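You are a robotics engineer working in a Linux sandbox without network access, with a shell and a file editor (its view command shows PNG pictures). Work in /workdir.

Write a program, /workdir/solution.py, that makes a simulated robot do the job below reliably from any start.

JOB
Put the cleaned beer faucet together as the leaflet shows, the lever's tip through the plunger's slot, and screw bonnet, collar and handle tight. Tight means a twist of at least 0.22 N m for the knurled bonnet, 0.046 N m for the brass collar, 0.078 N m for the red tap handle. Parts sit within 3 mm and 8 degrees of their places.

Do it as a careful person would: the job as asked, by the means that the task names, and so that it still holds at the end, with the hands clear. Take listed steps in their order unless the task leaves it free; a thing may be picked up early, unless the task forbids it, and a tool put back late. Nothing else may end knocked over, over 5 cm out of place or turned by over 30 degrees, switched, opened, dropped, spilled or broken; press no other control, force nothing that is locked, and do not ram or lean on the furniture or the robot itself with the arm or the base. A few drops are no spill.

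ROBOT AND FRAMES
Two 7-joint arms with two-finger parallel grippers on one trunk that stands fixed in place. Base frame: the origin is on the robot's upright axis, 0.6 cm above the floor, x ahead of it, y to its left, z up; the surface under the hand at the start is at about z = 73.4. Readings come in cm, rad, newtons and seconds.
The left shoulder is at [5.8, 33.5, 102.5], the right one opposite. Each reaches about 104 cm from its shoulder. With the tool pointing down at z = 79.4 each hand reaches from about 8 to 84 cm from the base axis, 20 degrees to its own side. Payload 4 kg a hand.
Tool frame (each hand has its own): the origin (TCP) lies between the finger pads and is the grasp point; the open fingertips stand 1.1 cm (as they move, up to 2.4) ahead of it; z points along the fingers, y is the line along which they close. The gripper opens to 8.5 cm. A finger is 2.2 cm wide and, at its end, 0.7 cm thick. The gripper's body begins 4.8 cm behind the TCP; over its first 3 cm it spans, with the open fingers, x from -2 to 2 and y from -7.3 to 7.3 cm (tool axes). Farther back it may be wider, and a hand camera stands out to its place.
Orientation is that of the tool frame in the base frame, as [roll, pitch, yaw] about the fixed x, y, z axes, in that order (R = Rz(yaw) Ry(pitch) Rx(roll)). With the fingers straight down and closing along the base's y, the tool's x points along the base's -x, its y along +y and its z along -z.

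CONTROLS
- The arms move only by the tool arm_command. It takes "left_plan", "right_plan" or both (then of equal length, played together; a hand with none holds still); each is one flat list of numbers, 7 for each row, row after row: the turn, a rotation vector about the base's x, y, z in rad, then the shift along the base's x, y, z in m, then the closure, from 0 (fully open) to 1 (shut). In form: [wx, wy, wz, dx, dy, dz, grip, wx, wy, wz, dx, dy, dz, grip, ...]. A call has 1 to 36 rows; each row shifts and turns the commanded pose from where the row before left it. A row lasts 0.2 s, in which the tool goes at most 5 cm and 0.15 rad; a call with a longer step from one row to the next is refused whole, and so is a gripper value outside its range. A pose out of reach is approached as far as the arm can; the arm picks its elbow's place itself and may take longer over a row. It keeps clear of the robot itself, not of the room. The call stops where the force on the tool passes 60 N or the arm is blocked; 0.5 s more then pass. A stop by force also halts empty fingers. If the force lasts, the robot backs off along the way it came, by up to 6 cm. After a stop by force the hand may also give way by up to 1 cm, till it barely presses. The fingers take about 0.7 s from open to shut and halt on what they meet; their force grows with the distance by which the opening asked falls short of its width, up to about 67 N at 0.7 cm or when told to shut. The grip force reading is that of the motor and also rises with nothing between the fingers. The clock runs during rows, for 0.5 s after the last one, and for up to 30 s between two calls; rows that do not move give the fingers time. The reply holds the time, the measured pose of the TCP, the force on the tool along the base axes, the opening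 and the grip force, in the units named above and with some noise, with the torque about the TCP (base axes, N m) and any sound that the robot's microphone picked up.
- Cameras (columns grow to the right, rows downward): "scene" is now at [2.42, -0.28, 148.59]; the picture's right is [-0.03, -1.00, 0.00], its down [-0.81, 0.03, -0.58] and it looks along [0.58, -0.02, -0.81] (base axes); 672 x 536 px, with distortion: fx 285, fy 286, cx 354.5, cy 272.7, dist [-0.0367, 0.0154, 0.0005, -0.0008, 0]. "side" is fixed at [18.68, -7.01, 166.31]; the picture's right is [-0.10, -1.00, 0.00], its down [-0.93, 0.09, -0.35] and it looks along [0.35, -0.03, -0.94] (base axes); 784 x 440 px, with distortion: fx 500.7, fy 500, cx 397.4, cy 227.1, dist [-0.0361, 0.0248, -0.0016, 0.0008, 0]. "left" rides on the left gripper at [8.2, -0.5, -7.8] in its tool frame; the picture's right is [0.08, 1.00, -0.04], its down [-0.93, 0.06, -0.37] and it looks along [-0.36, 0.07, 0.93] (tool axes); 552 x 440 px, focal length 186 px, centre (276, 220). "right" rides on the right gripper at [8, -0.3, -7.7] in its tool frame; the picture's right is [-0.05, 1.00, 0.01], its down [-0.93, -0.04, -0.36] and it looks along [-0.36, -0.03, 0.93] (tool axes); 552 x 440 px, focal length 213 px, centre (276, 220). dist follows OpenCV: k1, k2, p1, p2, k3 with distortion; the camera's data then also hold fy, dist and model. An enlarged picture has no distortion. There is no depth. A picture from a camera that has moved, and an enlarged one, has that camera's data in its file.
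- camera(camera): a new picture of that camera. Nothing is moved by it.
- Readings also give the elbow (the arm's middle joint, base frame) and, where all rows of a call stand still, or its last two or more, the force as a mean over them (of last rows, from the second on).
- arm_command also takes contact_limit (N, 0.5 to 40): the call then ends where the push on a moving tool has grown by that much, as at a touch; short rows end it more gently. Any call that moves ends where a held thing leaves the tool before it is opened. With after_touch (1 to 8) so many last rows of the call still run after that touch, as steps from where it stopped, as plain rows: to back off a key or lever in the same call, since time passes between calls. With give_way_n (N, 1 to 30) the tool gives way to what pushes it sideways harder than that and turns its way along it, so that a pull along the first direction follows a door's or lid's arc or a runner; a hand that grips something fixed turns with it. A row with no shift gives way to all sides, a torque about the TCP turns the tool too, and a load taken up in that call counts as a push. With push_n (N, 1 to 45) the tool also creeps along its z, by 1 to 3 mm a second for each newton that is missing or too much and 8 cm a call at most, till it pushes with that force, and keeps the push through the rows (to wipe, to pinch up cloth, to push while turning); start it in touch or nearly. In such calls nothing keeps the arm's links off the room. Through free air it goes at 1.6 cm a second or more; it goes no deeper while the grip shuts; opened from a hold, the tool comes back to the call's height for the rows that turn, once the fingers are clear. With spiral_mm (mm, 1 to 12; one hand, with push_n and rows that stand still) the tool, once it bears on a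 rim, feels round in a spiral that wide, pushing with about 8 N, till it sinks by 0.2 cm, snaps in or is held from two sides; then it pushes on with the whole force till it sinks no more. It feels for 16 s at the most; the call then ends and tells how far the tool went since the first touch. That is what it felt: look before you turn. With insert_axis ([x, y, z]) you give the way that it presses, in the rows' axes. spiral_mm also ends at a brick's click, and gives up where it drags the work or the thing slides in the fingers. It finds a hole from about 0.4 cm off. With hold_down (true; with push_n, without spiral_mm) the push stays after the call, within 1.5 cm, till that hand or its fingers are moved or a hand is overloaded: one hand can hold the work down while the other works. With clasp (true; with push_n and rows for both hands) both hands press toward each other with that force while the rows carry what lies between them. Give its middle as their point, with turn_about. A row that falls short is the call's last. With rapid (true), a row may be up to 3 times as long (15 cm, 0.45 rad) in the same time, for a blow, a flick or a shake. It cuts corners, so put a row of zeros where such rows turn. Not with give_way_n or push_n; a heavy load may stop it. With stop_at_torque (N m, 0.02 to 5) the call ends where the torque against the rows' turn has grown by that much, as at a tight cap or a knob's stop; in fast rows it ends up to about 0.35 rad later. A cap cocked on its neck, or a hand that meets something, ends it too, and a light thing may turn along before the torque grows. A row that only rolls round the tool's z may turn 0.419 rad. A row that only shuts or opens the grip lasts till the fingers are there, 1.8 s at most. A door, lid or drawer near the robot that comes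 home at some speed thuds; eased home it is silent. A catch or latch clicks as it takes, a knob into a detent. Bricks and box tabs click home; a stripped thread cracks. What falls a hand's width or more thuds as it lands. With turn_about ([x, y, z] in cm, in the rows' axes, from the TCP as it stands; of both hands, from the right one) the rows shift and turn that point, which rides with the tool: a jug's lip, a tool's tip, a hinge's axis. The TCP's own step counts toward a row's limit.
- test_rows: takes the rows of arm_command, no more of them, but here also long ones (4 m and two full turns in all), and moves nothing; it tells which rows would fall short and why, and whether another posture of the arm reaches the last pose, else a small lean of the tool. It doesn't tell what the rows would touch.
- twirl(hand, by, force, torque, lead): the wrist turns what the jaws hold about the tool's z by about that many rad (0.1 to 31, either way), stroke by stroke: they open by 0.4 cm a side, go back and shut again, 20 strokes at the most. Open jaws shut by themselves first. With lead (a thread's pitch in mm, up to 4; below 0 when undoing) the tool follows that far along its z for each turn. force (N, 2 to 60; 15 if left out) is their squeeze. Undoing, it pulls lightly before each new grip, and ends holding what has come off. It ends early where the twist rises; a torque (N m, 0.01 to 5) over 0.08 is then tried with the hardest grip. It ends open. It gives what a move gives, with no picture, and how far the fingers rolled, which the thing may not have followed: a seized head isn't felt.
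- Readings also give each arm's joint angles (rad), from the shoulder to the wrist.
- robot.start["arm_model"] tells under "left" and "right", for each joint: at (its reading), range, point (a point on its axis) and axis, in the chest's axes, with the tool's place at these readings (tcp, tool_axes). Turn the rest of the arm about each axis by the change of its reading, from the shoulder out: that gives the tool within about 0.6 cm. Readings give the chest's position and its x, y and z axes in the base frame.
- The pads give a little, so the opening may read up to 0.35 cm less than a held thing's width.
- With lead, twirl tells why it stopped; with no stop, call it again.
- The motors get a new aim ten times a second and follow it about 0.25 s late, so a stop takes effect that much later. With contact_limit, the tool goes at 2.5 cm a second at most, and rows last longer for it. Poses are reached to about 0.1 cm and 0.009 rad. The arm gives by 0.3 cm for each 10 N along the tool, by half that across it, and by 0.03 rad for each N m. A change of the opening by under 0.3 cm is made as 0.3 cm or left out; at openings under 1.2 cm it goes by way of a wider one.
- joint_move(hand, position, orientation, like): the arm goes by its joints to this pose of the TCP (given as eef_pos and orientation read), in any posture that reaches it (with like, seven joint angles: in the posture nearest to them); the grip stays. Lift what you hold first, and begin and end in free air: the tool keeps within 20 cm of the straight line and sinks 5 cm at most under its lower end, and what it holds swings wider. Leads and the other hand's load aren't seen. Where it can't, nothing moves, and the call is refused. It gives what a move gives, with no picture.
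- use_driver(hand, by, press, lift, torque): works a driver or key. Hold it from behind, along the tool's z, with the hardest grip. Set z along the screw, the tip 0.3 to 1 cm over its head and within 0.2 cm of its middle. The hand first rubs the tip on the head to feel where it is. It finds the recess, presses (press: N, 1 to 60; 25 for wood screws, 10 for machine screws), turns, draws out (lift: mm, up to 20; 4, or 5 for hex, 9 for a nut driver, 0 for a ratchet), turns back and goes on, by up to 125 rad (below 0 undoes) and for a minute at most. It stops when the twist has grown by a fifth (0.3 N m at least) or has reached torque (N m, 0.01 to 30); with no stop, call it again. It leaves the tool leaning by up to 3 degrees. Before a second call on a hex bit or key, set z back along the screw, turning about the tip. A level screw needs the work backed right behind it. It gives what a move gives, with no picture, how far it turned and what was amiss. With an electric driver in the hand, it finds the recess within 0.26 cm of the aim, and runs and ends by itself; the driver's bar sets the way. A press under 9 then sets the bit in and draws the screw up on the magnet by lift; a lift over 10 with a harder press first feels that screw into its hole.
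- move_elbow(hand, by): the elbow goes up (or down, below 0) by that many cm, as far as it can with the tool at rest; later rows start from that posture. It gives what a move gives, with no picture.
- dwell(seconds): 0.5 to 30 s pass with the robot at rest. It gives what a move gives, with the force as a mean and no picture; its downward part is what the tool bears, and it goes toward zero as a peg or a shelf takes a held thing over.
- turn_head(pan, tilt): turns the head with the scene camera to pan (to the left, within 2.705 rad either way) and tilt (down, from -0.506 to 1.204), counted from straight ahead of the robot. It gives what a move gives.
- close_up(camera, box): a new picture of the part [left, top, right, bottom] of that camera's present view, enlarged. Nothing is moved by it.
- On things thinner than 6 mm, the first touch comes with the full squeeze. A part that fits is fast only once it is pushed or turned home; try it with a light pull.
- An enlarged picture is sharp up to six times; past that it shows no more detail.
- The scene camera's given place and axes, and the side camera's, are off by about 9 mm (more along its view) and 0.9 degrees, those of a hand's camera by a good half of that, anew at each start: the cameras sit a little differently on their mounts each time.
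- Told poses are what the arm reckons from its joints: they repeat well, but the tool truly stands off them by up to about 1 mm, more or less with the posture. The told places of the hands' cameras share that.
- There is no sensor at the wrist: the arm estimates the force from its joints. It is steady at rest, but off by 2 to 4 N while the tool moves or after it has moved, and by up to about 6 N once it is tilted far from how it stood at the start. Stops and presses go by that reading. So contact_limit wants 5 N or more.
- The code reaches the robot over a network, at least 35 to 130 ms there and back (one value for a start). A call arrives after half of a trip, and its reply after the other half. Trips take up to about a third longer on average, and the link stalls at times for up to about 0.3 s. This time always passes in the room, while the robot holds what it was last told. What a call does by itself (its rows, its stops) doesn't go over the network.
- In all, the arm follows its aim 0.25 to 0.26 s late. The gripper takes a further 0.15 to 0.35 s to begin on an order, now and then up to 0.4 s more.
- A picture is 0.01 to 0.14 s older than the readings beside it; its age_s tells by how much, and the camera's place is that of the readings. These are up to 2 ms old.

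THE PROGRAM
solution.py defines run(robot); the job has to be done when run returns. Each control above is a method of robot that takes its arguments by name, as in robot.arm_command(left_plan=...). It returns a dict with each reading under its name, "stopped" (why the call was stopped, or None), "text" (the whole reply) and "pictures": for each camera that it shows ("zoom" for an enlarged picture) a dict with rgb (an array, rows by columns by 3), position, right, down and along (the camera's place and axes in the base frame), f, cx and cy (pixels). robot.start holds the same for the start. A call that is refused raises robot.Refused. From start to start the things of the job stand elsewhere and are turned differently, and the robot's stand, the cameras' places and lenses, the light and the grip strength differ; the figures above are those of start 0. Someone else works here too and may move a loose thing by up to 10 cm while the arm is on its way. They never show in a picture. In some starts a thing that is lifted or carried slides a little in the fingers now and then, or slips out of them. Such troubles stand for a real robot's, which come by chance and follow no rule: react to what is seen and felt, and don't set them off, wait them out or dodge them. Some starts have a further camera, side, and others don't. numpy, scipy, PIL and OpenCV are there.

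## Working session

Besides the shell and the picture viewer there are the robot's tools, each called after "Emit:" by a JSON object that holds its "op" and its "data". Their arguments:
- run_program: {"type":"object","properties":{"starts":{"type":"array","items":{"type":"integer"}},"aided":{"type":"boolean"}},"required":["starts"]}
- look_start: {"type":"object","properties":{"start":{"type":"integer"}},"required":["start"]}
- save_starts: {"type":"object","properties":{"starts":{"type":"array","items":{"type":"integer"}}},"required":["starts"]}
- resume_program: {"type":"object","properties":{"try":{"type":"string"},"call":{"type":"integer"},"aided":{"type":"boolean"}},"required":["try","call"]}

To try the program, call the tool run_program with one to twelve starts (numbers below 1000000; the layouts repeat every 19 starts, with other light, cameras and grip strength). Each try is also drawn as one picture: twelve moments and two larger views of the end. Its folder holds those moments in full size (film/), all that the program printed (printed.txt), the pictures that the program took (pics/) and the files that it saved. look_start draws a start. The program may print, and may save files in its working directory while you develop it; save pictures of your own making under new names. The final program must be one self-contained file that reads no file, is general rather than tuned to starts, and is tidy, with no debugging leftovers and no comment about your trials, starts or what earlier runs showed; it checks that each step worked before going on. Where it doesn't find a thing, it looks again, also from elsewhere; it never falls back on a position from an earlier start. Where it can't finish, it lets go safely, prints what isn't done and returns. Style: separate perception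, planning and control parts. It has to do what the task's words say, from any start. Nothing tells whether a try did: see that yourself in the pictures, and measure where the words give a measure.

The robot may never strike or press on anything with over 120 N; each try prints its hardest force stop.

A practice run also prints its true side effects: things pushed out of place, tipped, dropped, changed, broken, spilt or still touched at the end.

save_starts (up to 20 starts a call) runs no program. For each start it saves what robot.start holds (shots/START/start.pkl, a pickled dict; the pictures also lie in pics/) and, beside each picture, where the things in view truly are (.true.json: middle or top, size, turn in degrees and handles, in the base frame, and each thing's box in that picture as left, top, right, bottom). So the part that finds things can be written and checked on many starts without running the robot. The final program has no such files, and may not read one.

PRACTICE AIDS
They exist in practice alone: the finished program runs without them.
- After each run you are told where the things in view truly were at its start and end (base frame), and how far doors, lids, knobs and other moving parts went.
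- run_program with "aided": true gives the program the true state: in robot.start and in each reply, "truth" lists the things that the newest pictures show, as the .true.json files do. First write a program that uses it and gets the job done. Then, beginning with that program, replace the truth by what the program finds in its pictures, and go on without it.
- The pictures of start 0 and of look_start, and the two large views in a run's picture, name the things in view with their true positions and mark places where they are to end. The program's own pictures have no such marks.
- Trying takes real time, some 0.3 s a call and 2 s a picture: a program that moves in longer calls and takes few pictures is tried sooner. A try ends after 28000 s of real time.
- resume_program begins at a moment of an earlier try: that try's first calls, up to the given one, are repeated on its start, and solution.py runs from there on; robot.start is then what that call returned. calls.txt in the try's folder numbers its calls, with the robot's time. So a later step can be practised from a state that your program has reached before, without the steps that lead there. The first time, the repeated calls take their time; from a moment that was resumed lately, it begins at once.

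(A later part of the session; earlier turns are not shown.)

Emit:
{"op": "run_program", "data": {"starts": [610447,82931,455208,730016,299873,864502]}}

```text
start 610447: the program ran to its end; ended at 803 s after 287 calls; force stops 0; side effects: none; picture: runs/063_start610447/film.png
truly, at the start (base frame, cm): valve plunger middle [56.1, -39.7, 77.1], turned -98.0 degrees; ball lever middle [57.2, -1.1, 78.9], turned -89.0 degrees; black ball washer middle [51.6, -1.2, 76.7], turned -95.0 degrees; blue friction washer middle [51.6, 4.1, 76.6], turned -93.0 degrees; knurled bonnet middle [52.4, 9.6, 76.6], turned 31.0 degrees; brass collar middle [57.3, 3.0, 76.0], turned -42.0 degrees; red tap handle middle [58.2, 9.8, 79.5], turned 72.0 degrees; drying board middle [54.3, 4.3, 76.0], turned -89.0 degrees; plunger rest middle [56.2, -38.8, 75.8], turned -98.0 degrees
truly, at the end (base frame, cm): valve plunger middle [65.6, -16.0, 82.4], turned -92.0 degrees; ball lever middle [65.6, -14.5, 85.1], turned -86.0 degrees; black ball washer middle [65.6, -14.5, 85.1], turned -118.0 degrees; blue friction washer middle [65.6, -14.5, 85.5], turned -93.0 degrees; knurled bonnet middle [65.6, -14.5, 84.9], turned 41.0 degrees; brass collar middle [65.6, -14.5, 86.8], turned 21.0 degrees; red tap handle middle [65.6, -14.5, 91.4], turned 116.0 degrees; white spacer middle [51.9, -57.0, 76.4], turned -125.0 degrees; white spacer middle [46.4, -72.8, 76.4], turned -68.0 degrees; rubber bumper middle [51.3, -77.0, 75.6], turned -92.0 degrees; plunger rest middle [56.2, -38.8, 75.8], turned -99.0 degrees; rubber bumper middle [59.3, -77.3, 75.6], turned -92.0 degrees; black rod grip middle [69.2, -77.7, 78.4], turned -92.0 degrees; scrap tray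 middle [73.7, -66.2, 76.0], turned -142.0 degrees
The knurled bonnet stands 0.59 N m.
The brass collar stands 0.25 N m.
The red tap handle stands 0.38 N m.
The faucet is together; bonnet, collar and handle are tight.

start 82931: the program ran to its end; ended at 804 s after 279 calls; force stops 0; side effects: none; picture: runs/063_start82931/film.png
truly, at the start (base frame, cm): valve plunger middle [56.1, -39.7, 77.1], turned -98.0 degrees; ball lever middle [57.2, -1.1, 78.9], turned -89.0 degrees; black ball washer middle [51.6, -1.2, 76.7], turned -95.0 degrees; blue friction washer middle [51.6, 4.1, 76.6], turned -93.0 degrees; knurled bonnet middle [52.4, 9.6, 76.6], turned 31.0 degrees; brass collar middle [57.3, 3.0, 76.0], turned -42.0 degrees; red tap handle middle [58.2, 9.8, 79.5], turned 72.0 degrees; drying board middle [54.3, 4.3, 76.0], turned -89.0 degrees; plunger rest middle [56.2, -38.8, 75.8], turned -98.0 degrees; white spacer middle [51.9, -57.0, 76.4], turned -125.0 degrees
truly, at the end (base frame, cm): valve plunger middle [65.6, -16.1, 82.4], turned -92.0 degrees; ball lever middle [65.6, -14.5, 85.1], turned -87.0 degrees; black ball washer middle [65.7, -14.5, 85.1], turned -104.0 degrees; blue friction washer middle [65.6, -14.5, 85.5], turned -75.0 degrees; knurled bonnet middle [65.6, -14.5, 84.9], turned 47.0 degrees; brass collar middle [65.6, -14.5, 86.8], turned 24.0 degrees; red tap handle middle [65.6, -14.5, 91.4], turned 117.0 degrees; white spacer middle [51.9, -57.0, 76.4], turned -125.0 degrees; white spacer middle [46.4, -72.8, 76.4], turned -68.0 degrees; rubber bumper middle [51.3, -77.0, 75.6], turned -92.0 degrees; plunger rest middle [56.2, -38.8, 75.8], turned -99.0 degrees; rubber bumper middle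 [59.3, -77.3, 75.6], turned -92.0 degrees; black rod grip middle [69.3, -77.7, 78.4], turned -92.0 degrees; scrap tray middle [73.7, -66.2, 76.0], turned -142.0 degrees
The knurled bonnet stands 0.34 N m.
The brass collar stands 0.22 N m.
The red tap handle stands 0.48 N m.
The faucet is together; bonnet, collar and handle are tight.

start 455208: the program ran to its end; ended at 1043 s after 324 calls; force stops 0; side effects: none; picture: runs/063_start455208/film.png
truly, at the start (base frame, cm): valve plunger middle [59.6, -27.4, 77.3], turned -59.0 degrees; ball lever middle [55.9, 2.8, 79.2], turned -71.0 degrees; black ball washer middle [48.5, 6.5, 76.9], turned -96.0 degrees; blue friction washer middle [50.4, 1.0, 76.8], turned 123.0 degrees; knurled bonnet middle [45.7, 10.0, 76.8], turned 155.0 degrees; brass collar middle [52.2, 8.5, 76.1], turned 99.0 degrees; red tap handle middle [51.8, 16.3, 79.9], turned 180.0 degrees; plunger rest middle [59.1, -26.6, 76.0], turned -59.0 degrees; drying board middle [51.3, 7.3, 76.2], turned -71.0 degrees
truly, at the end (base frame, cm): valve plunger middle [62.2, -10.3, 82.9], turned -87.0 degrees; ball lever middle [62.2, -8.6, 85.8], turned -84.0 degrees; black ball washer middle [62.1, -8.6, 85.8], turned -135.0 degrees; blue friction washer middle [62.2, -8.6, 86.2], turned 119.0 degrees; knurled bonnet middle [62.1, -8.7, 85.6], turned 139.0 degrees; brass collar middle [62.2, -8.6, 87.6], turned -52.0 degrees; red tap handle middle [62.2, -8.6, 92.4], turned -138.0 degrees; white spacer middle [50.1, -59.0, 76.5], turned -129.0 degrees; white spacer middle [57.0, -66.2, 76.5], turned -103.0 degrees; rubber bumper middle [53.6, -72.2, 75.7], turned -87.0 degrees; rubber bumper middle [61.5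, -71.8, 75.7], turned -87.0 degrees; scrap tray middle [69.5, -51.2, 76.1], turned -80.0 degrees; black rod grip middle [71.5, -71.2, 78.7], turned -87.0 degrees; plunger rest middle [59.1, -26.6, 76.0], turned -59.0 degrees
Setback with the knurled bonnet: stopped in row 4 (right hand): the held thing left the tool; the commanded pose is now the measured one.
The knurled bonnet stands 0.87 N m.
The brass collar stands 0.28 N m.
The red tap handle stands 1.03 N m.
The faucet is together; bonnet, collar and handle are tight.

start 730016: the program ran to its end; ended at 850 s after 272 calls; force stops 0; side effects: none; picture: runs/063_start730016/film.png
truly, at the start (base frame, cm): valve plunger middle [61.0, -25.2, 76.6], turned -75.0 degrees; ball lever middle [54.6, 16.6, 78.4], turned -58.0 degrees; black ball washer middle [49.9, 13.7, 76.2], turned -44.0 degrees; blue friction washer middle [46.8, 18.2, 76.1], turned -44.0 degrees; knurled bonnet middle [43.3, 21.7, 76.1], turned 73.0 degrees; brass collar middle [50.8, 20.8, 75.4], turned -24.0 degrees; red tap handle middle [48.7, 26.0, 79.0], turned 159.0 degrees; drying board middle [49.3, 19.8, 75.5], turned -58.0 degrees; plunger rest middle [60.8, -24.3, 75.3], turned -75.0 degrees; faucet leaflet middle [81.1, -17.5, 88.2], turned -93.0 degrees
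truly, at the end (base frame, cm): valve plunger middle [55.4, -7.6, 81.9], turned -83.0 degrees; ball lever middle [55.2, -6.1, 84.7], turned -78.0 degrees; black ball washer middle [55.2, -6.1, 84.6], turned -23.0 degrees; blue friction washer middle [55.1, -6.1, 85.0], turned -8.0 degrees; knurled bonnet middle [55.2, -6.1, 84.5], turned -42.0 degrees; brass collar middle [55.2, -6.1, 86.4], turned -157.0 degrees; red tap handle middle [55.2, -6.1, 91.0], turned 26.0 degrees; white spacer middle [50.7, -59.9, 75.9], turned -68.0 degrees; white spacer middle [49.8, -63.1, 75.9], turned -83.0 degrees; rubber bumper middle [50.6, -70.0, 75.0], turned -83.0 degrees; rubber bumper middle [58.5, -69.1, 75.0], turned -83.0 degrees; black rod grip middle [68.4, -67.9, 77.6], turned -83.0 degrees; scrap tray middle [69.3, -55.3, 75.5], turned -46.0 degrees
The knurled bonnet stands 0.93 N m.
The brass collar stands 0.25 N m.
The red tap handle stands 1.32 N m.
The faucet is together; bonnet, collar and handle are tight.

start 299873: the program ran to its end; ended at 774 s after 249 calls; force stops 0; side effects: none; picture: runs/063_start299873/film.png
truly, at the start (base frame, cm): valve plunger middle [56.1, -39.7, 77.1], turned -98.0 degrees; ball lever middle [57.2, -1.1, 78.9], turned -89.0 degrees; black ball washer middle [51.6, -1.2, 76.7], turned -95.0 degrees; blue friction washer middle [51.5, 4.1, 76.6], turned -93.0 degrees; knurled bonnet middle [52.4, 9.6, 76.6], turned 31.0 degrees; brass collar middle [57.3, 3.0, 76.0], turned -42.0 degrees; red tap handle middle [58.2, 9.8, 79.5], turned 72.0 degrees; plunger rest middle [56.2, -38.8, 75.8], turned -98.0 degrees; white spacer middle [51.9, -57.0, 76.4], turned -125.0 degrees; drying board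 middle [54.3, 4.3, 76.0], turned -89.0 degrees
truly, at the end (base frame, cm): valve plunger middle [65.6, -16.0, 82.4], turned -92.0 degrees; ball lever middle [65.6, -14.5, 85.1], turned -89.0 degrees; black ball washer middle [65.7, -14.5, 85.1], turned -116.0 degrees; blue friction washer middle [65.6, -14.5, 85.5], turned -77.0 degrees; knurled bonnet middle [65.6, -14.5, 84.9], turned 35.0 degrees; brass collar middle [65.6, -14.5, 86.8], turned 17.0 degrees; red tap handle middle [65.6, -14.5, 91.4], turned 116.0 degrees; white spacer middle [51.9, -57.0, 76.4], turned -125.0 degrees; white spacer middle [46.4, -72.8, 76.4], turned -68.0 degrees; rubber bumper middle [51.3, -77.0, 75.6], turned -92.0 degrees; plunger rest middle [56.3, -38.8, 75.8], turned -97.0 degrees; rubber bumper middle [59.3, -77.3, 75.6], turned -92.0 degrees; black rod grip middle [69.3, -77.7, 78.4], turned -92.0 degrees; scrap tray middle [73.7, -66.2, 76.0], turned -142.0 degrees
The knurled bonnet stands 0.77 N m.
The brass collar stands 0.23 N m.
The red tap handle stands 0.59 N m.
The faucet is together; bonnet, collar and handle are tight.

start 864502: the program ran to its end; ended at 855 s after 260 calls; force stops 0; side effects: none; picture: runs/063_start864502/film.png
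truly, at the start (base frame, cm): valve plunger middle [61.0, -28.7, 76.2], turned -56.0 degrees; ball lever middle [50.7, 13.4, 78.0], turned -95.0 degrees; black ball washer middle [45.1, 13.8, 75.8], turned -106.0 degrees; blue friction washer middle [45.6, 19.2, 75.7], turned 88.0 degrees; knurled bonnet middle [45.2, 23.9, 75.7], turned -85.0 degrees; brass collar middle [51.0, 20.9, 75.1], turned 56.0 degrees; red tap handle middle [50.4, 26.6, 78.6], turned -62.0 degrees; plunger rest middle [60.5, -27.9, 74.9], turned -56.0 degrees; drying board middle [48.4, 19.1, 75.1], turned -95.0 degrees; white spacer middle [45.8, -47.0, 75.7], turned -89.0 degrees
truly, at the end (base frame, cm): valve plunger middle [58.4, -5.5, 81.5], turned -98.0 degrees; ball lever middle [58.6, -4.0, 84.2], turned -92.0 degrees; black ball washer middle [58.6, -4.0, 84.2], turned -112.0 degrees; blue friction washer middle [58.6, -4.0, 84.6], turned 86.0 degrees; knurled bonnet middle [58.6, -4.0, 84.0], turned 150.0 degrees; brass collar middle [58.6, -4.0, 85.9], turned -39.0 degrees; red tap handle middle [58.6, -4.0, 90.5], turned -170.0 degrees; white spacer middle [41.6, -60.1, 75.7], turned -65.0 degrees; rubber bumper middle [38.4, -64.9, 74.6], turned -98.0 degrees; white spacer middle [45.8, -47.0, 75.7], turned -89.0 degrees; rubber bumper middle [46.3, -65.9, 74.6], turned -98.0 degrees; black rod grip middle [56.2, -67.3, 77.6], turned -98.0 degrees; scrap tray middle [54.5, -55.8, 75.1], turned -71.0 degrees; red player middle [41.8, -91.8, 74.8], turned -98.0 degrees; plunger rest middle [60.5, -27.9, 74.9], turned -55.0 degrees
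The knurled bonnet stands 0.57 N m.
The brass collar stands 0.46 N m.
The red tap handle stands 0.86 N m.
The faucet is together; bonnet, collar and handle are tight.
```

Emit:
{"op": "run_program", "data": {"starts": [95001,190003,285008,475011,665014,855016]}}

```text
start 95001: the program ran to its end; ended at 755 s after 270 calls; force stops 0; side effects: none; picture: runs/064_start95001/film.png
truly, at the start (base frame, cm): valve plunger middle [72.3, -19.2, 75.6], turned -75.0 degrees; ball lever middle [55.2, 12.3, 77.3], turned -50.0 degrees; black ball washer middle [51.2, 9.0, 75.2], turned 130.0 degrees; blue friction washer middle [47.8, 12.9, 75.1], turned 140.0 degrees; knurled bonnet middle [43.7, 14.9, 75.1], turned 48.0 degrees; brass collar middle [50.6, 17.1, 74.5], turned 21.0 degrees; red tap handle middle [47.2, 20.5, 77.9], turned -162.0 degrees; drying board middle [49.8, 14.6, 74.6], turned -50.0 degrees
truly, at the end (base frame, cm): valve plunger middle [63.7, -5.2, 80.7], turned -80.0 degrees; ball lever middle [63.4, -3.8, 83.3], turned -74.0 degrees; black ball washer middle [63.4, -3.8, 83.2], turned 177.0 degrees; blue friction washer middle [63.4, -3.8, 83.6], turned 113.0 degrees; knurled bonnet middle [63.4, -3.8, 83.1], turned 148.0 degrees; brass collar middle [63.4, -3.8, 84.9], turned -140.0 degrees; red tap handle middle [63.4, -3.8, 89.3], turned 51.0 degrees; white spacer middle [57.0, -58.5, 75.0], turned -20.0 degrees; white spacer middle [64.0, -51.7, 75.0], turned -121.0 degrees; rubber bumper middle [62.4, -67.9, 74.2], turned -80.0 degrees; rubber bumper middle [70.3, -66.5, 74.2], turned -80.0 degrees
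The knurled bonnet stands 0.76 N m.
The brass collar stands 0.28 N m.
The red tap handle stands 0.68 N m.
The faucet is together; bonnet, collar and handle are tight.

start 190003: the program ran to its end; ended at 823 s after 268 calls; force stops 0; side effects: none; picture: runs/064_start190003/film.png
truly, at the start (base frame, cm): valve plunger middle [61.1, -45.6, 75.9], turned -107.0 degrees; ball lever middle [58.6, -14.3, 77.7], turned -136.0 degrees; black ball washer middle [54.5, -10.2, 75.5], turned -150.0 degrees; blue friction washer middle [58.7, -6.5, 75.4], turned -129.0 degrees; knurled bonnet middle [63.8, -2.8, 75.4], turned -160.0 degrees; brass collar middle [62.5, -8.4, 74.8], turned 60.0 degrees; red tap handle middle [66.6, -6.6, 78.4], turned 49.0 degrees; plunger rest middle [61.4, -44.7, 74.6], turned -107.0 degrees
truly, at the end (base frame, cm): valve plunger middle [58.7, -28.2, 81.3], turned -102.0 degrees; ball lever middle [59.0, -26.7, 84.1], turned -96.0 degrees; black ball washer middle [59.0, -26.7, 84.0], turned 140.0 degrees; blue friction washer middle [59.1, -26.7, 84.4], turned 161.0 degrees; knurled bonnet middle [59.0, -26.7, 83.8], turned -100.0 degrees; brass collar middle [59.0, -26.7, 85.8], turned -79.0 degrees; red tap handle middle [59.0, -26.7, 90.4], turned -89.0 degrees; white spacer middle [35.3, -69.1, 75.1], turned -83.0 degrees; white spacer middle [36.3, -81.5, 75.1], turned -143.0 degrees; scrap tray middle [57.6, -73.4, 74.9], turned -95.0 degrees; plunger rest middle [61.4, -44.7, 74.6], turned -107.0 degrees; rubber bumper middle [34.1, -85.8, 74.3], turned -102.0 degrees; rubber bumper middle [41.9, -87.5, 74.3], turned -102.0 degrees; black rod grip middle [51.7, -89.5, 77.0], turned -102.0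 degrees
The knurled bonnet stands 0.48 N m.
Setback with the brass collar: the jaws closed to 1.4 cm, not to 1.9.
The brass collar stands 0.24 N m.
The red tap handle stands 0.44 N m.
The faucet is together; bonnet, collar and handle are tight.

start 285008: the program ran to its end; ended at 996 s after 344 calls; force stops 0; side effects: none; picture: runs/064_start285008/film.png
truly, at the start (base frame, cm): valve plunger middle [77.9, -14.0, 76.3], turned -100.0 degrees; ball lever middle [61.5, 29.1, 78.2], turned -60.0 degrees; black ball washer middle [54.6, 27.4, 75.9], turned -101.0 degrees; blue friction washer middle [54.0, 33.3, 75.8], turned 127.0 degrees; knurled bonnet middle [52.9, 40.3, 75.8], turned -177.0 degrees; brass collar middle [60.2, 34.9, 75.1], turned 128.0 degrees; red tap handle middle [57.5, 38.3, 78.9], turned 166.0 degrees; drying board middle [56.8, 33.6, 75.2], turned -81.0 degrees
truly, at the end (base frame, cm): valve plunger middle [66.1, 9.8, 81.9], turned -84.0 degrees; ball lever middle [66.0, 11.4, 84.8], turned -91.0 degrees; black ball washer middle [65.9, 11.5, 84.7], turned -101.0 degrees; blue friction washer middle [66.0, 11.5, 85.1], turned 149.0 degrees; knurled bonnet middle [66.0, 11.4, 84.5], turned -112.0 degrees; brass collar middle [66.0, 11.4, 86.5], turned -85.0 degrees; red tap handle middle [66.0, 11.4, 91.3], turned -136.0 degrees; white spacer middle [56.0, -50.9, 75.5], turned -135.0 degrees; rubber bumper middle [60.5, -52.5, 74.7], turned -84.0 degrees; white spacer middle [57.9, -35.7, 75.5], turned -51.0 degrees; rubber bumper middle [68.5, -51.7, 74.7], turned -84.0 degrees; red player middle [62.3, -78.7, 74.8], turned -84.0 degrees; drying board middle [56.7, 33.6, 75.2], turned -82.0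 degrees; red player middle [70.2, -77.9, 74.8], turned -84.0 degrees
Setback with the ball lever: it isn't seen to sit right.
The knurled bonnet stands 0.46 N m.
Setback with the brass collar: the brass collar isn't where it was.
The brass collar stands 0.31 N m.
The red tap handle stands 0.31 N m.
The faucet is together; bonnet, collar and handle are tight.

start 475011: the program ran to its end; ended at 830 s after 291 calls; force stops 0; side effects: none; picture: runs/064_start475011/film.png
truly, at the start (base frame, cm): valve plunger middle [55.9, -30.3, 76.9], turned -109.0 degrees; ball lever middle [74.7, 6.2, 78.8], turned -73.0 degrees; black ball washer middle [68.8, 4.4, 76.5], turned 106.0 degrees; blue friction washer middle [67.2, 10.2, 76.4], turned -68.0 degrees; knurled bonnet middle [66.0, 14.3, 76.4], turned 160.0 degrees; brass collar middle [71.7, 12.5, 75.7], turned -123.0 degrees; red tap handle middle [70.9, 19.3, 79.5], turned -166.0 degrees; plunger rest middle [56.2, -29.3, 75.5], turned -109.0 degrees; faucet leaflet middle [89.7, -20.0, 87.1], turned -110.0 degrees; drying board middle [70.1, 11.0, 75.8], turned -73.0 degrees
truly, at the end (base frame, cm): valve plunger middle [64.5, -14.3, 82.6], turned -104.0 degrees; ball lever middle [64.9, -12.6, 85.6], turned -101.0 degrees; black ball washer middle [64.9, -12.6, 85.6], turned 149.0 degrees; blue friction washer middle [64.9, -12.6, 86.0], turned -70.0 degrees; knurled bonnet middle [64.9, -12.7, 85.4], turned -98.0 degrees; brass collar middle [64.9, -12.6, 87.4], turned 119.0 degrees; red tap handle middle [64.9, -12.6, 92.4], turned 63.0 degrees; white spacer middle [36.0, -60.5, 76.2], turned -105.0 degrees; white spacer middle [42.1, -62.7, 76.2], turned -141.0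 degrees; rubber bumper middle [37.2, -70.5, 75.2], turned -105.0 degrees; rubber bumper middle [45.0, -72.6, 75.2], turned -105.0 degrees; black rod grip middle [54.7, -75.1, 78.3], turned -105.0 degrees; scrap tray middle [61.9, -59.6, 75.7], turned -160.0 degrees; plunger rest middle [56.2, -29.3, 75.5], turned -110.0 degrees
The knurled bonnet stands 1.17 N m.
The brass collar stands 0.88 N m.
The red tap handle stands 0.32 N m.
The faucet is together; bonnet, collar and handle are tight.

start 665014: the program ran to its end; ended at 900 s after 278 calls; force stops 0; side effects: none; picture: runs/064_start665014/film.png
truly, at the start (base frame, cm): valve plunger middle [53.5, -37.8, 76.2], turned -108.0 degrees; ball lever middle [48.1, -3.2, 77.9], turned -129.0 degrees; black ball washer middle [44.6, -0.7, 75.8], turned -130.0 degrees; blue friction washer middle [48.6, 3.4, 75.7], turned 50.0 degrees; knurled bonnet middle [51.5, 6.3, 75.7], turned 76.0 degrees; brass collar middle [54.4, 1.4, 75.1], turned -40.0 degrees; red tap handle middle [57.6, 5.2, 78.7], turned 111.0 degrees; plunger rest middle [53.8, -36.9, 74.9], turned -108.0 degrees; drying board middle [50.6, 1.4, 75.1], turned -133.0 degrees
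truly, at the end (base frame, cm): valve plunger middle [56.8, -24.8, 81.7], turned -103.0 degrees; ball lever middle [57.2, -23.2, 84.6], turned 78.0 degrees; black ball washer middle [57.2, -23.3, 84.5], turned -167.0 degrees; blue friction washer middle [57.2, -23.2, 85.0], turned 80.0 degrees; knurled bonnet middle [57.2, -23.3, 84.4], turned -124.0 degrees; brass collar middle [57.2, -23.2, 86.4], turned -45.0 degrees; red tap handle middle [57.2, -23.2, 91.1], turned 122.0 degrees; white spacer middle [36.8, -68.6, 75.7], turned -151.0 degrees; scrap tray middle [45.0, -70.9, 75.1], turned -119.0 degrees; white spacer middle [27.2, -75.2, 75.7], turned -128.0 degrees; rubber bumper middle [30.3, -81.5, 74.6], turned -104.0 degrees; rubber bumper middle [38.1, -83.5, 74.6], turned -104.0 degrees; plunger rest middle [53.8, -36.9, 74.9], turned -108.0 degrees; black rod grip middle [47.8, -85.9, 77.3], turned -104.0 degrees
The knurled bonnet stands 1.06 N m.
Setback with the brass collar: the brass collar isn't where it was.
The brass collar stands 0.43 N m.
The red tap handle stands 0.74 N m.
The faucet is together; bonnet, collar and handle are tight.

start 855016: the program ran to its end; ended at 788 s after 277 calls; force stops 0; side effects: none; picture: runs/064_start855016/film.png
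truly, at the start (base frame, cm): valve plunger middle [63.1, -37.9, 76.9], turned -98.0 degrees; ball lever middle [73.1, -3.3, 78.4], turned 7.0 degrees; black ball washer middle [67.9, -3.4, 76.5], turned -69.0 degrees; blue friction washer middle [66.3, 1.6, 76.4], turned -52.0 degrees; knurled bonnet middle [63.3, 6.9, 76.4], turned 166.0 degrees; brass collar middle [70.1, 3.8, 75.8], turned -73.0 degrees; red tap handle middle [70.3, 9.8, 79.3], turned -43.0 degrees; plunger rest middle [63.2, -37.0, 75.6], turned -98.0 degrees; faucet leaflet middle [81.3, -36.0, 86.8], turned -101.0 degrees; scrap tray middle [49.7, -68.2, 75.9], turned -163.0 degrees; drying board middle [68.8, 2.5, 75.8], turned -71.0 degrees; white spacer middle [33.6, -62.2, 76.4], turned -145.0 degrees
truly, at the end (base frame, cm): valve plunger middle [59.4, -23.3, 82.1], turned -104.0 degrees; ball lever middle [59.7, -21.8, 84.8], turned 82.0 degrees; black ball washer middle [59.8, -21.8, 84.8], turned -3.0 degrees; blue friction washer middle [59.8, -21.8, 85.2], turned -87.0 degrees; knurled bonnet middle [59.8, -21.8, 84.6], turned 172.0 degrees; brass collar middle [59.7, -21.8, 86.5], turned 10.0 degrees; red tap handle middle [59.7, -21.8, 91.0], turned 34.0 degrees; white spacer middle [33.6, -62.2, 76.4], turned -145.0 degrees; scrap tray middle [49.7, -68.2, 75.9], turned -163.0 degrees; white spacer middle [34.8, -73.3, 76.4], turned -104.0 degrees; rubber bumper middle [33.1, -80.1, 75.3], turned -104.0 degrees; rubber bumper middle [40.9, -82.0, 75.3], turned -104.0 degrees; black rod grip middle [50.6, -84.4, 78.5], turned -104.0 degrees; plunger rest middle [63.2, -37.0, 75.6], turned -98.0 degrees
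The knurled bonnet stands 0.71 N m.
The brass collar stands 0.29 N m.
The red tap handle stands 0.60 N m.
The faucet is together; bonnet, collar and handle are tight.
```

```bash
cd /workdir; pkill -f tmp/mem.log; for d in runs/059_* runs/06[1-4]_*; do cmp -s $d/solution.py solution.py || echo "differs $d"; done; python3 -m py_compile solution.py; grep -nE "open\(|imread|imwrite|np\.load|pickle|truth|DEV" solution.py; grep -H Setback runs/059_*/printed.txt runs/06[1-4]_*/printed.txt | cut -c1-170; cat runs/059_*/printed.txt runs/06[1-4]_*/printed.txt | awk '/stands/{k=$3; v=$(NF-2); if(!(k in m)||v<m[k])m[k]=v; if(v>M[k])M[k]=v; n[k]++} END{for(k in m)print k,n[k],m[k],M[k]}'; ls runs/064_start285008 runs/064_start285008/film; ls shots/8 shots/8/pics 2>/dev/null; cat shots/8/pics/*scene*.true.json 2>/dev/null | head -c 1500
```

```text
runs/059_start57001/printed.txt:Setback with the valve plunger: stopped in row 3 (right hand): the held thing left the tool; the commanded pose is now the measured one.
runs/059_start57001/printed.txt:Setback with the valve plunger: it can't be put on as it is held.
runs/059_start57001/printed.txt:Setback with the valve plunger: stopped in row 18 (right hand): the held thing left the tool; the commanded pose is now the measured one.
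runs/059_start57010/printed.txt:Setback with the knurled bonnet: the knurled bonnet isn't where it was.
runs/063_start455208/printed.txt:Setback with the knurled bonnet: stopped in row 4 (right hand): the held thing left the tool; the commanded pose is now the measured one.
runs/064_start190003/printed.txt:Setback with the brass collar: the jaws closed to 1.4 cm, not to 1.9.
runs/064_start285008/printed.txt:Setback with the ball lever: it isn't seen to sit right.
runs/064_start285008/printed.txt:Setback with the brass collar: the brass collar isn't where it was.
runs/064_start665014/printed.txt:Setback with the brass collar: the brass collar isn't where it was.
tap 31 0.27 1.32
collar 31 0.20 0.88
bonnet 31 0.34 1.27
runs/064_start285008:
calls.txt
film
film.png
pics
printed.txt
solution.py

runs/064_start285008/film:
00_0s.png
01_24s.png
02_50s.png
03_88s.png
04_119s.png
05_172s.png
06_228s.png
07_309s.png
08_453s.png
09_600s.png
10_809s.png
11_996s.png
shots/8:
pics
start.pkl

shots/8/pics:
000_left.json
000_left.png
000_left.true.json
000_right.json
000_right.png
000_right.true.json
000_scene.json
000_scene.png
000_scene.true.json
000_side.json
000_side.png
000_side.true.json
{"time_s": 0.0, "things": [{"name": "valve plunger", "centre": [78.0, -14.0, 76.3], "size": [6.6, 2.0, 2.0], "yaw": -100.0, "tilt": 0, "foot_top_z": [75.4, 77.3]}, {"name": "ball lever", "centre": [61.5, 29.1, 78.2], "size": [1.5, 1.5, 6.7], "yaw": -60.0, "tilt": 0, "foot_top_z": [74.8, 81.5], "box": [246, 254, 253, 269]}, {"name": "black ball washer", "centre": [54.6, 27.5, 75.9], "size": [1.9, 2.0, 0.5], "yaw": -101.0, "tilt": 0, "foot_top_z": [75.7, 76.2], "box": [245, 287, 253, 294]}, {"name": "blue friction washer", "centre": [54.0, 33.3, 75.8], "size": [1.9, 2.0, 0.3], "yaw": 127.0, "tilt":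 0, "foot_top_z": [75.7, 76.0], "box": [223, 286, 231, 293]}, {"name": "knurled bonnet", "centre": [52.9, 40.3, 75.8], "size": [3.1, 3.2, 2.3], "yaw": -177.0, "tilt": 0, "foot_top_z": [74.6, 77.0], "box": [194, 282, 208, 296]}, {"name": "brass collar", "centre": [60.2, 34.9, 75.1], "size": [1.9, 2.0, 1.0], "yaw": 128.0, "tilt": 0, "foot_top_z": [74.6, 75.7], "box": [225, 268, 234, 276]}, {"name": "red tap handle", "centre": [57.5, 38.3, 78.9], "size": [2.6, 2.6, 8.5], "yaw": 166.0, "tilt": 0, "foot_top_z": [74.6, 83.1], "box": [203, 256, 218, 282]}, {"name": "drying board", "centre": [56.7, 33.6, 75.2], "size": [17.8, 11.5, 2.8], "yaw": -81.0, "tilt": 0, "foot_top_z": [73.8, 76.6], "box": [193, 267, 266, 303]}]}
```

View /workdir/runs/064_start285008/film.png

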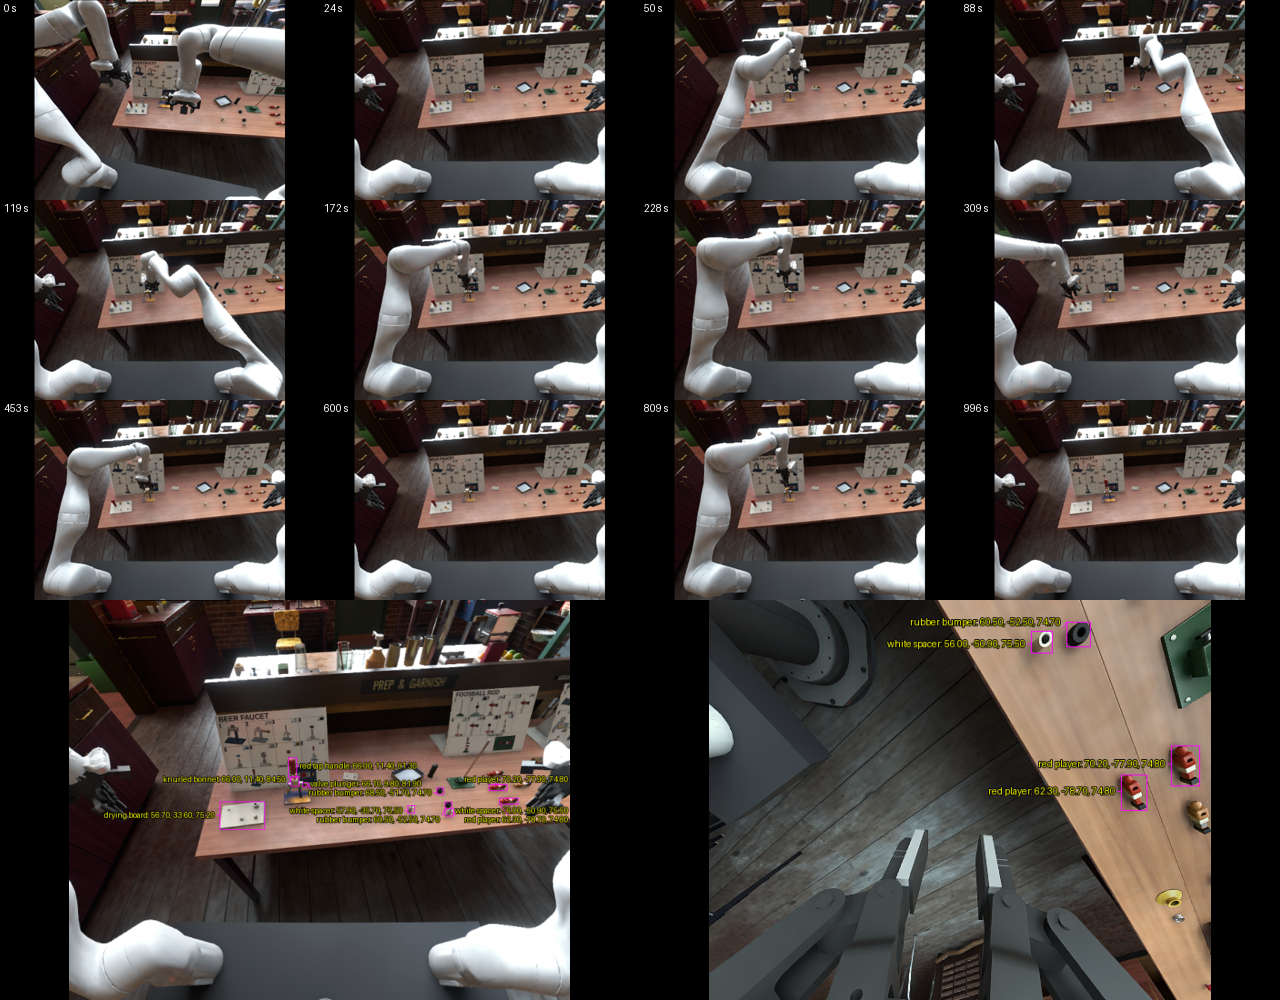

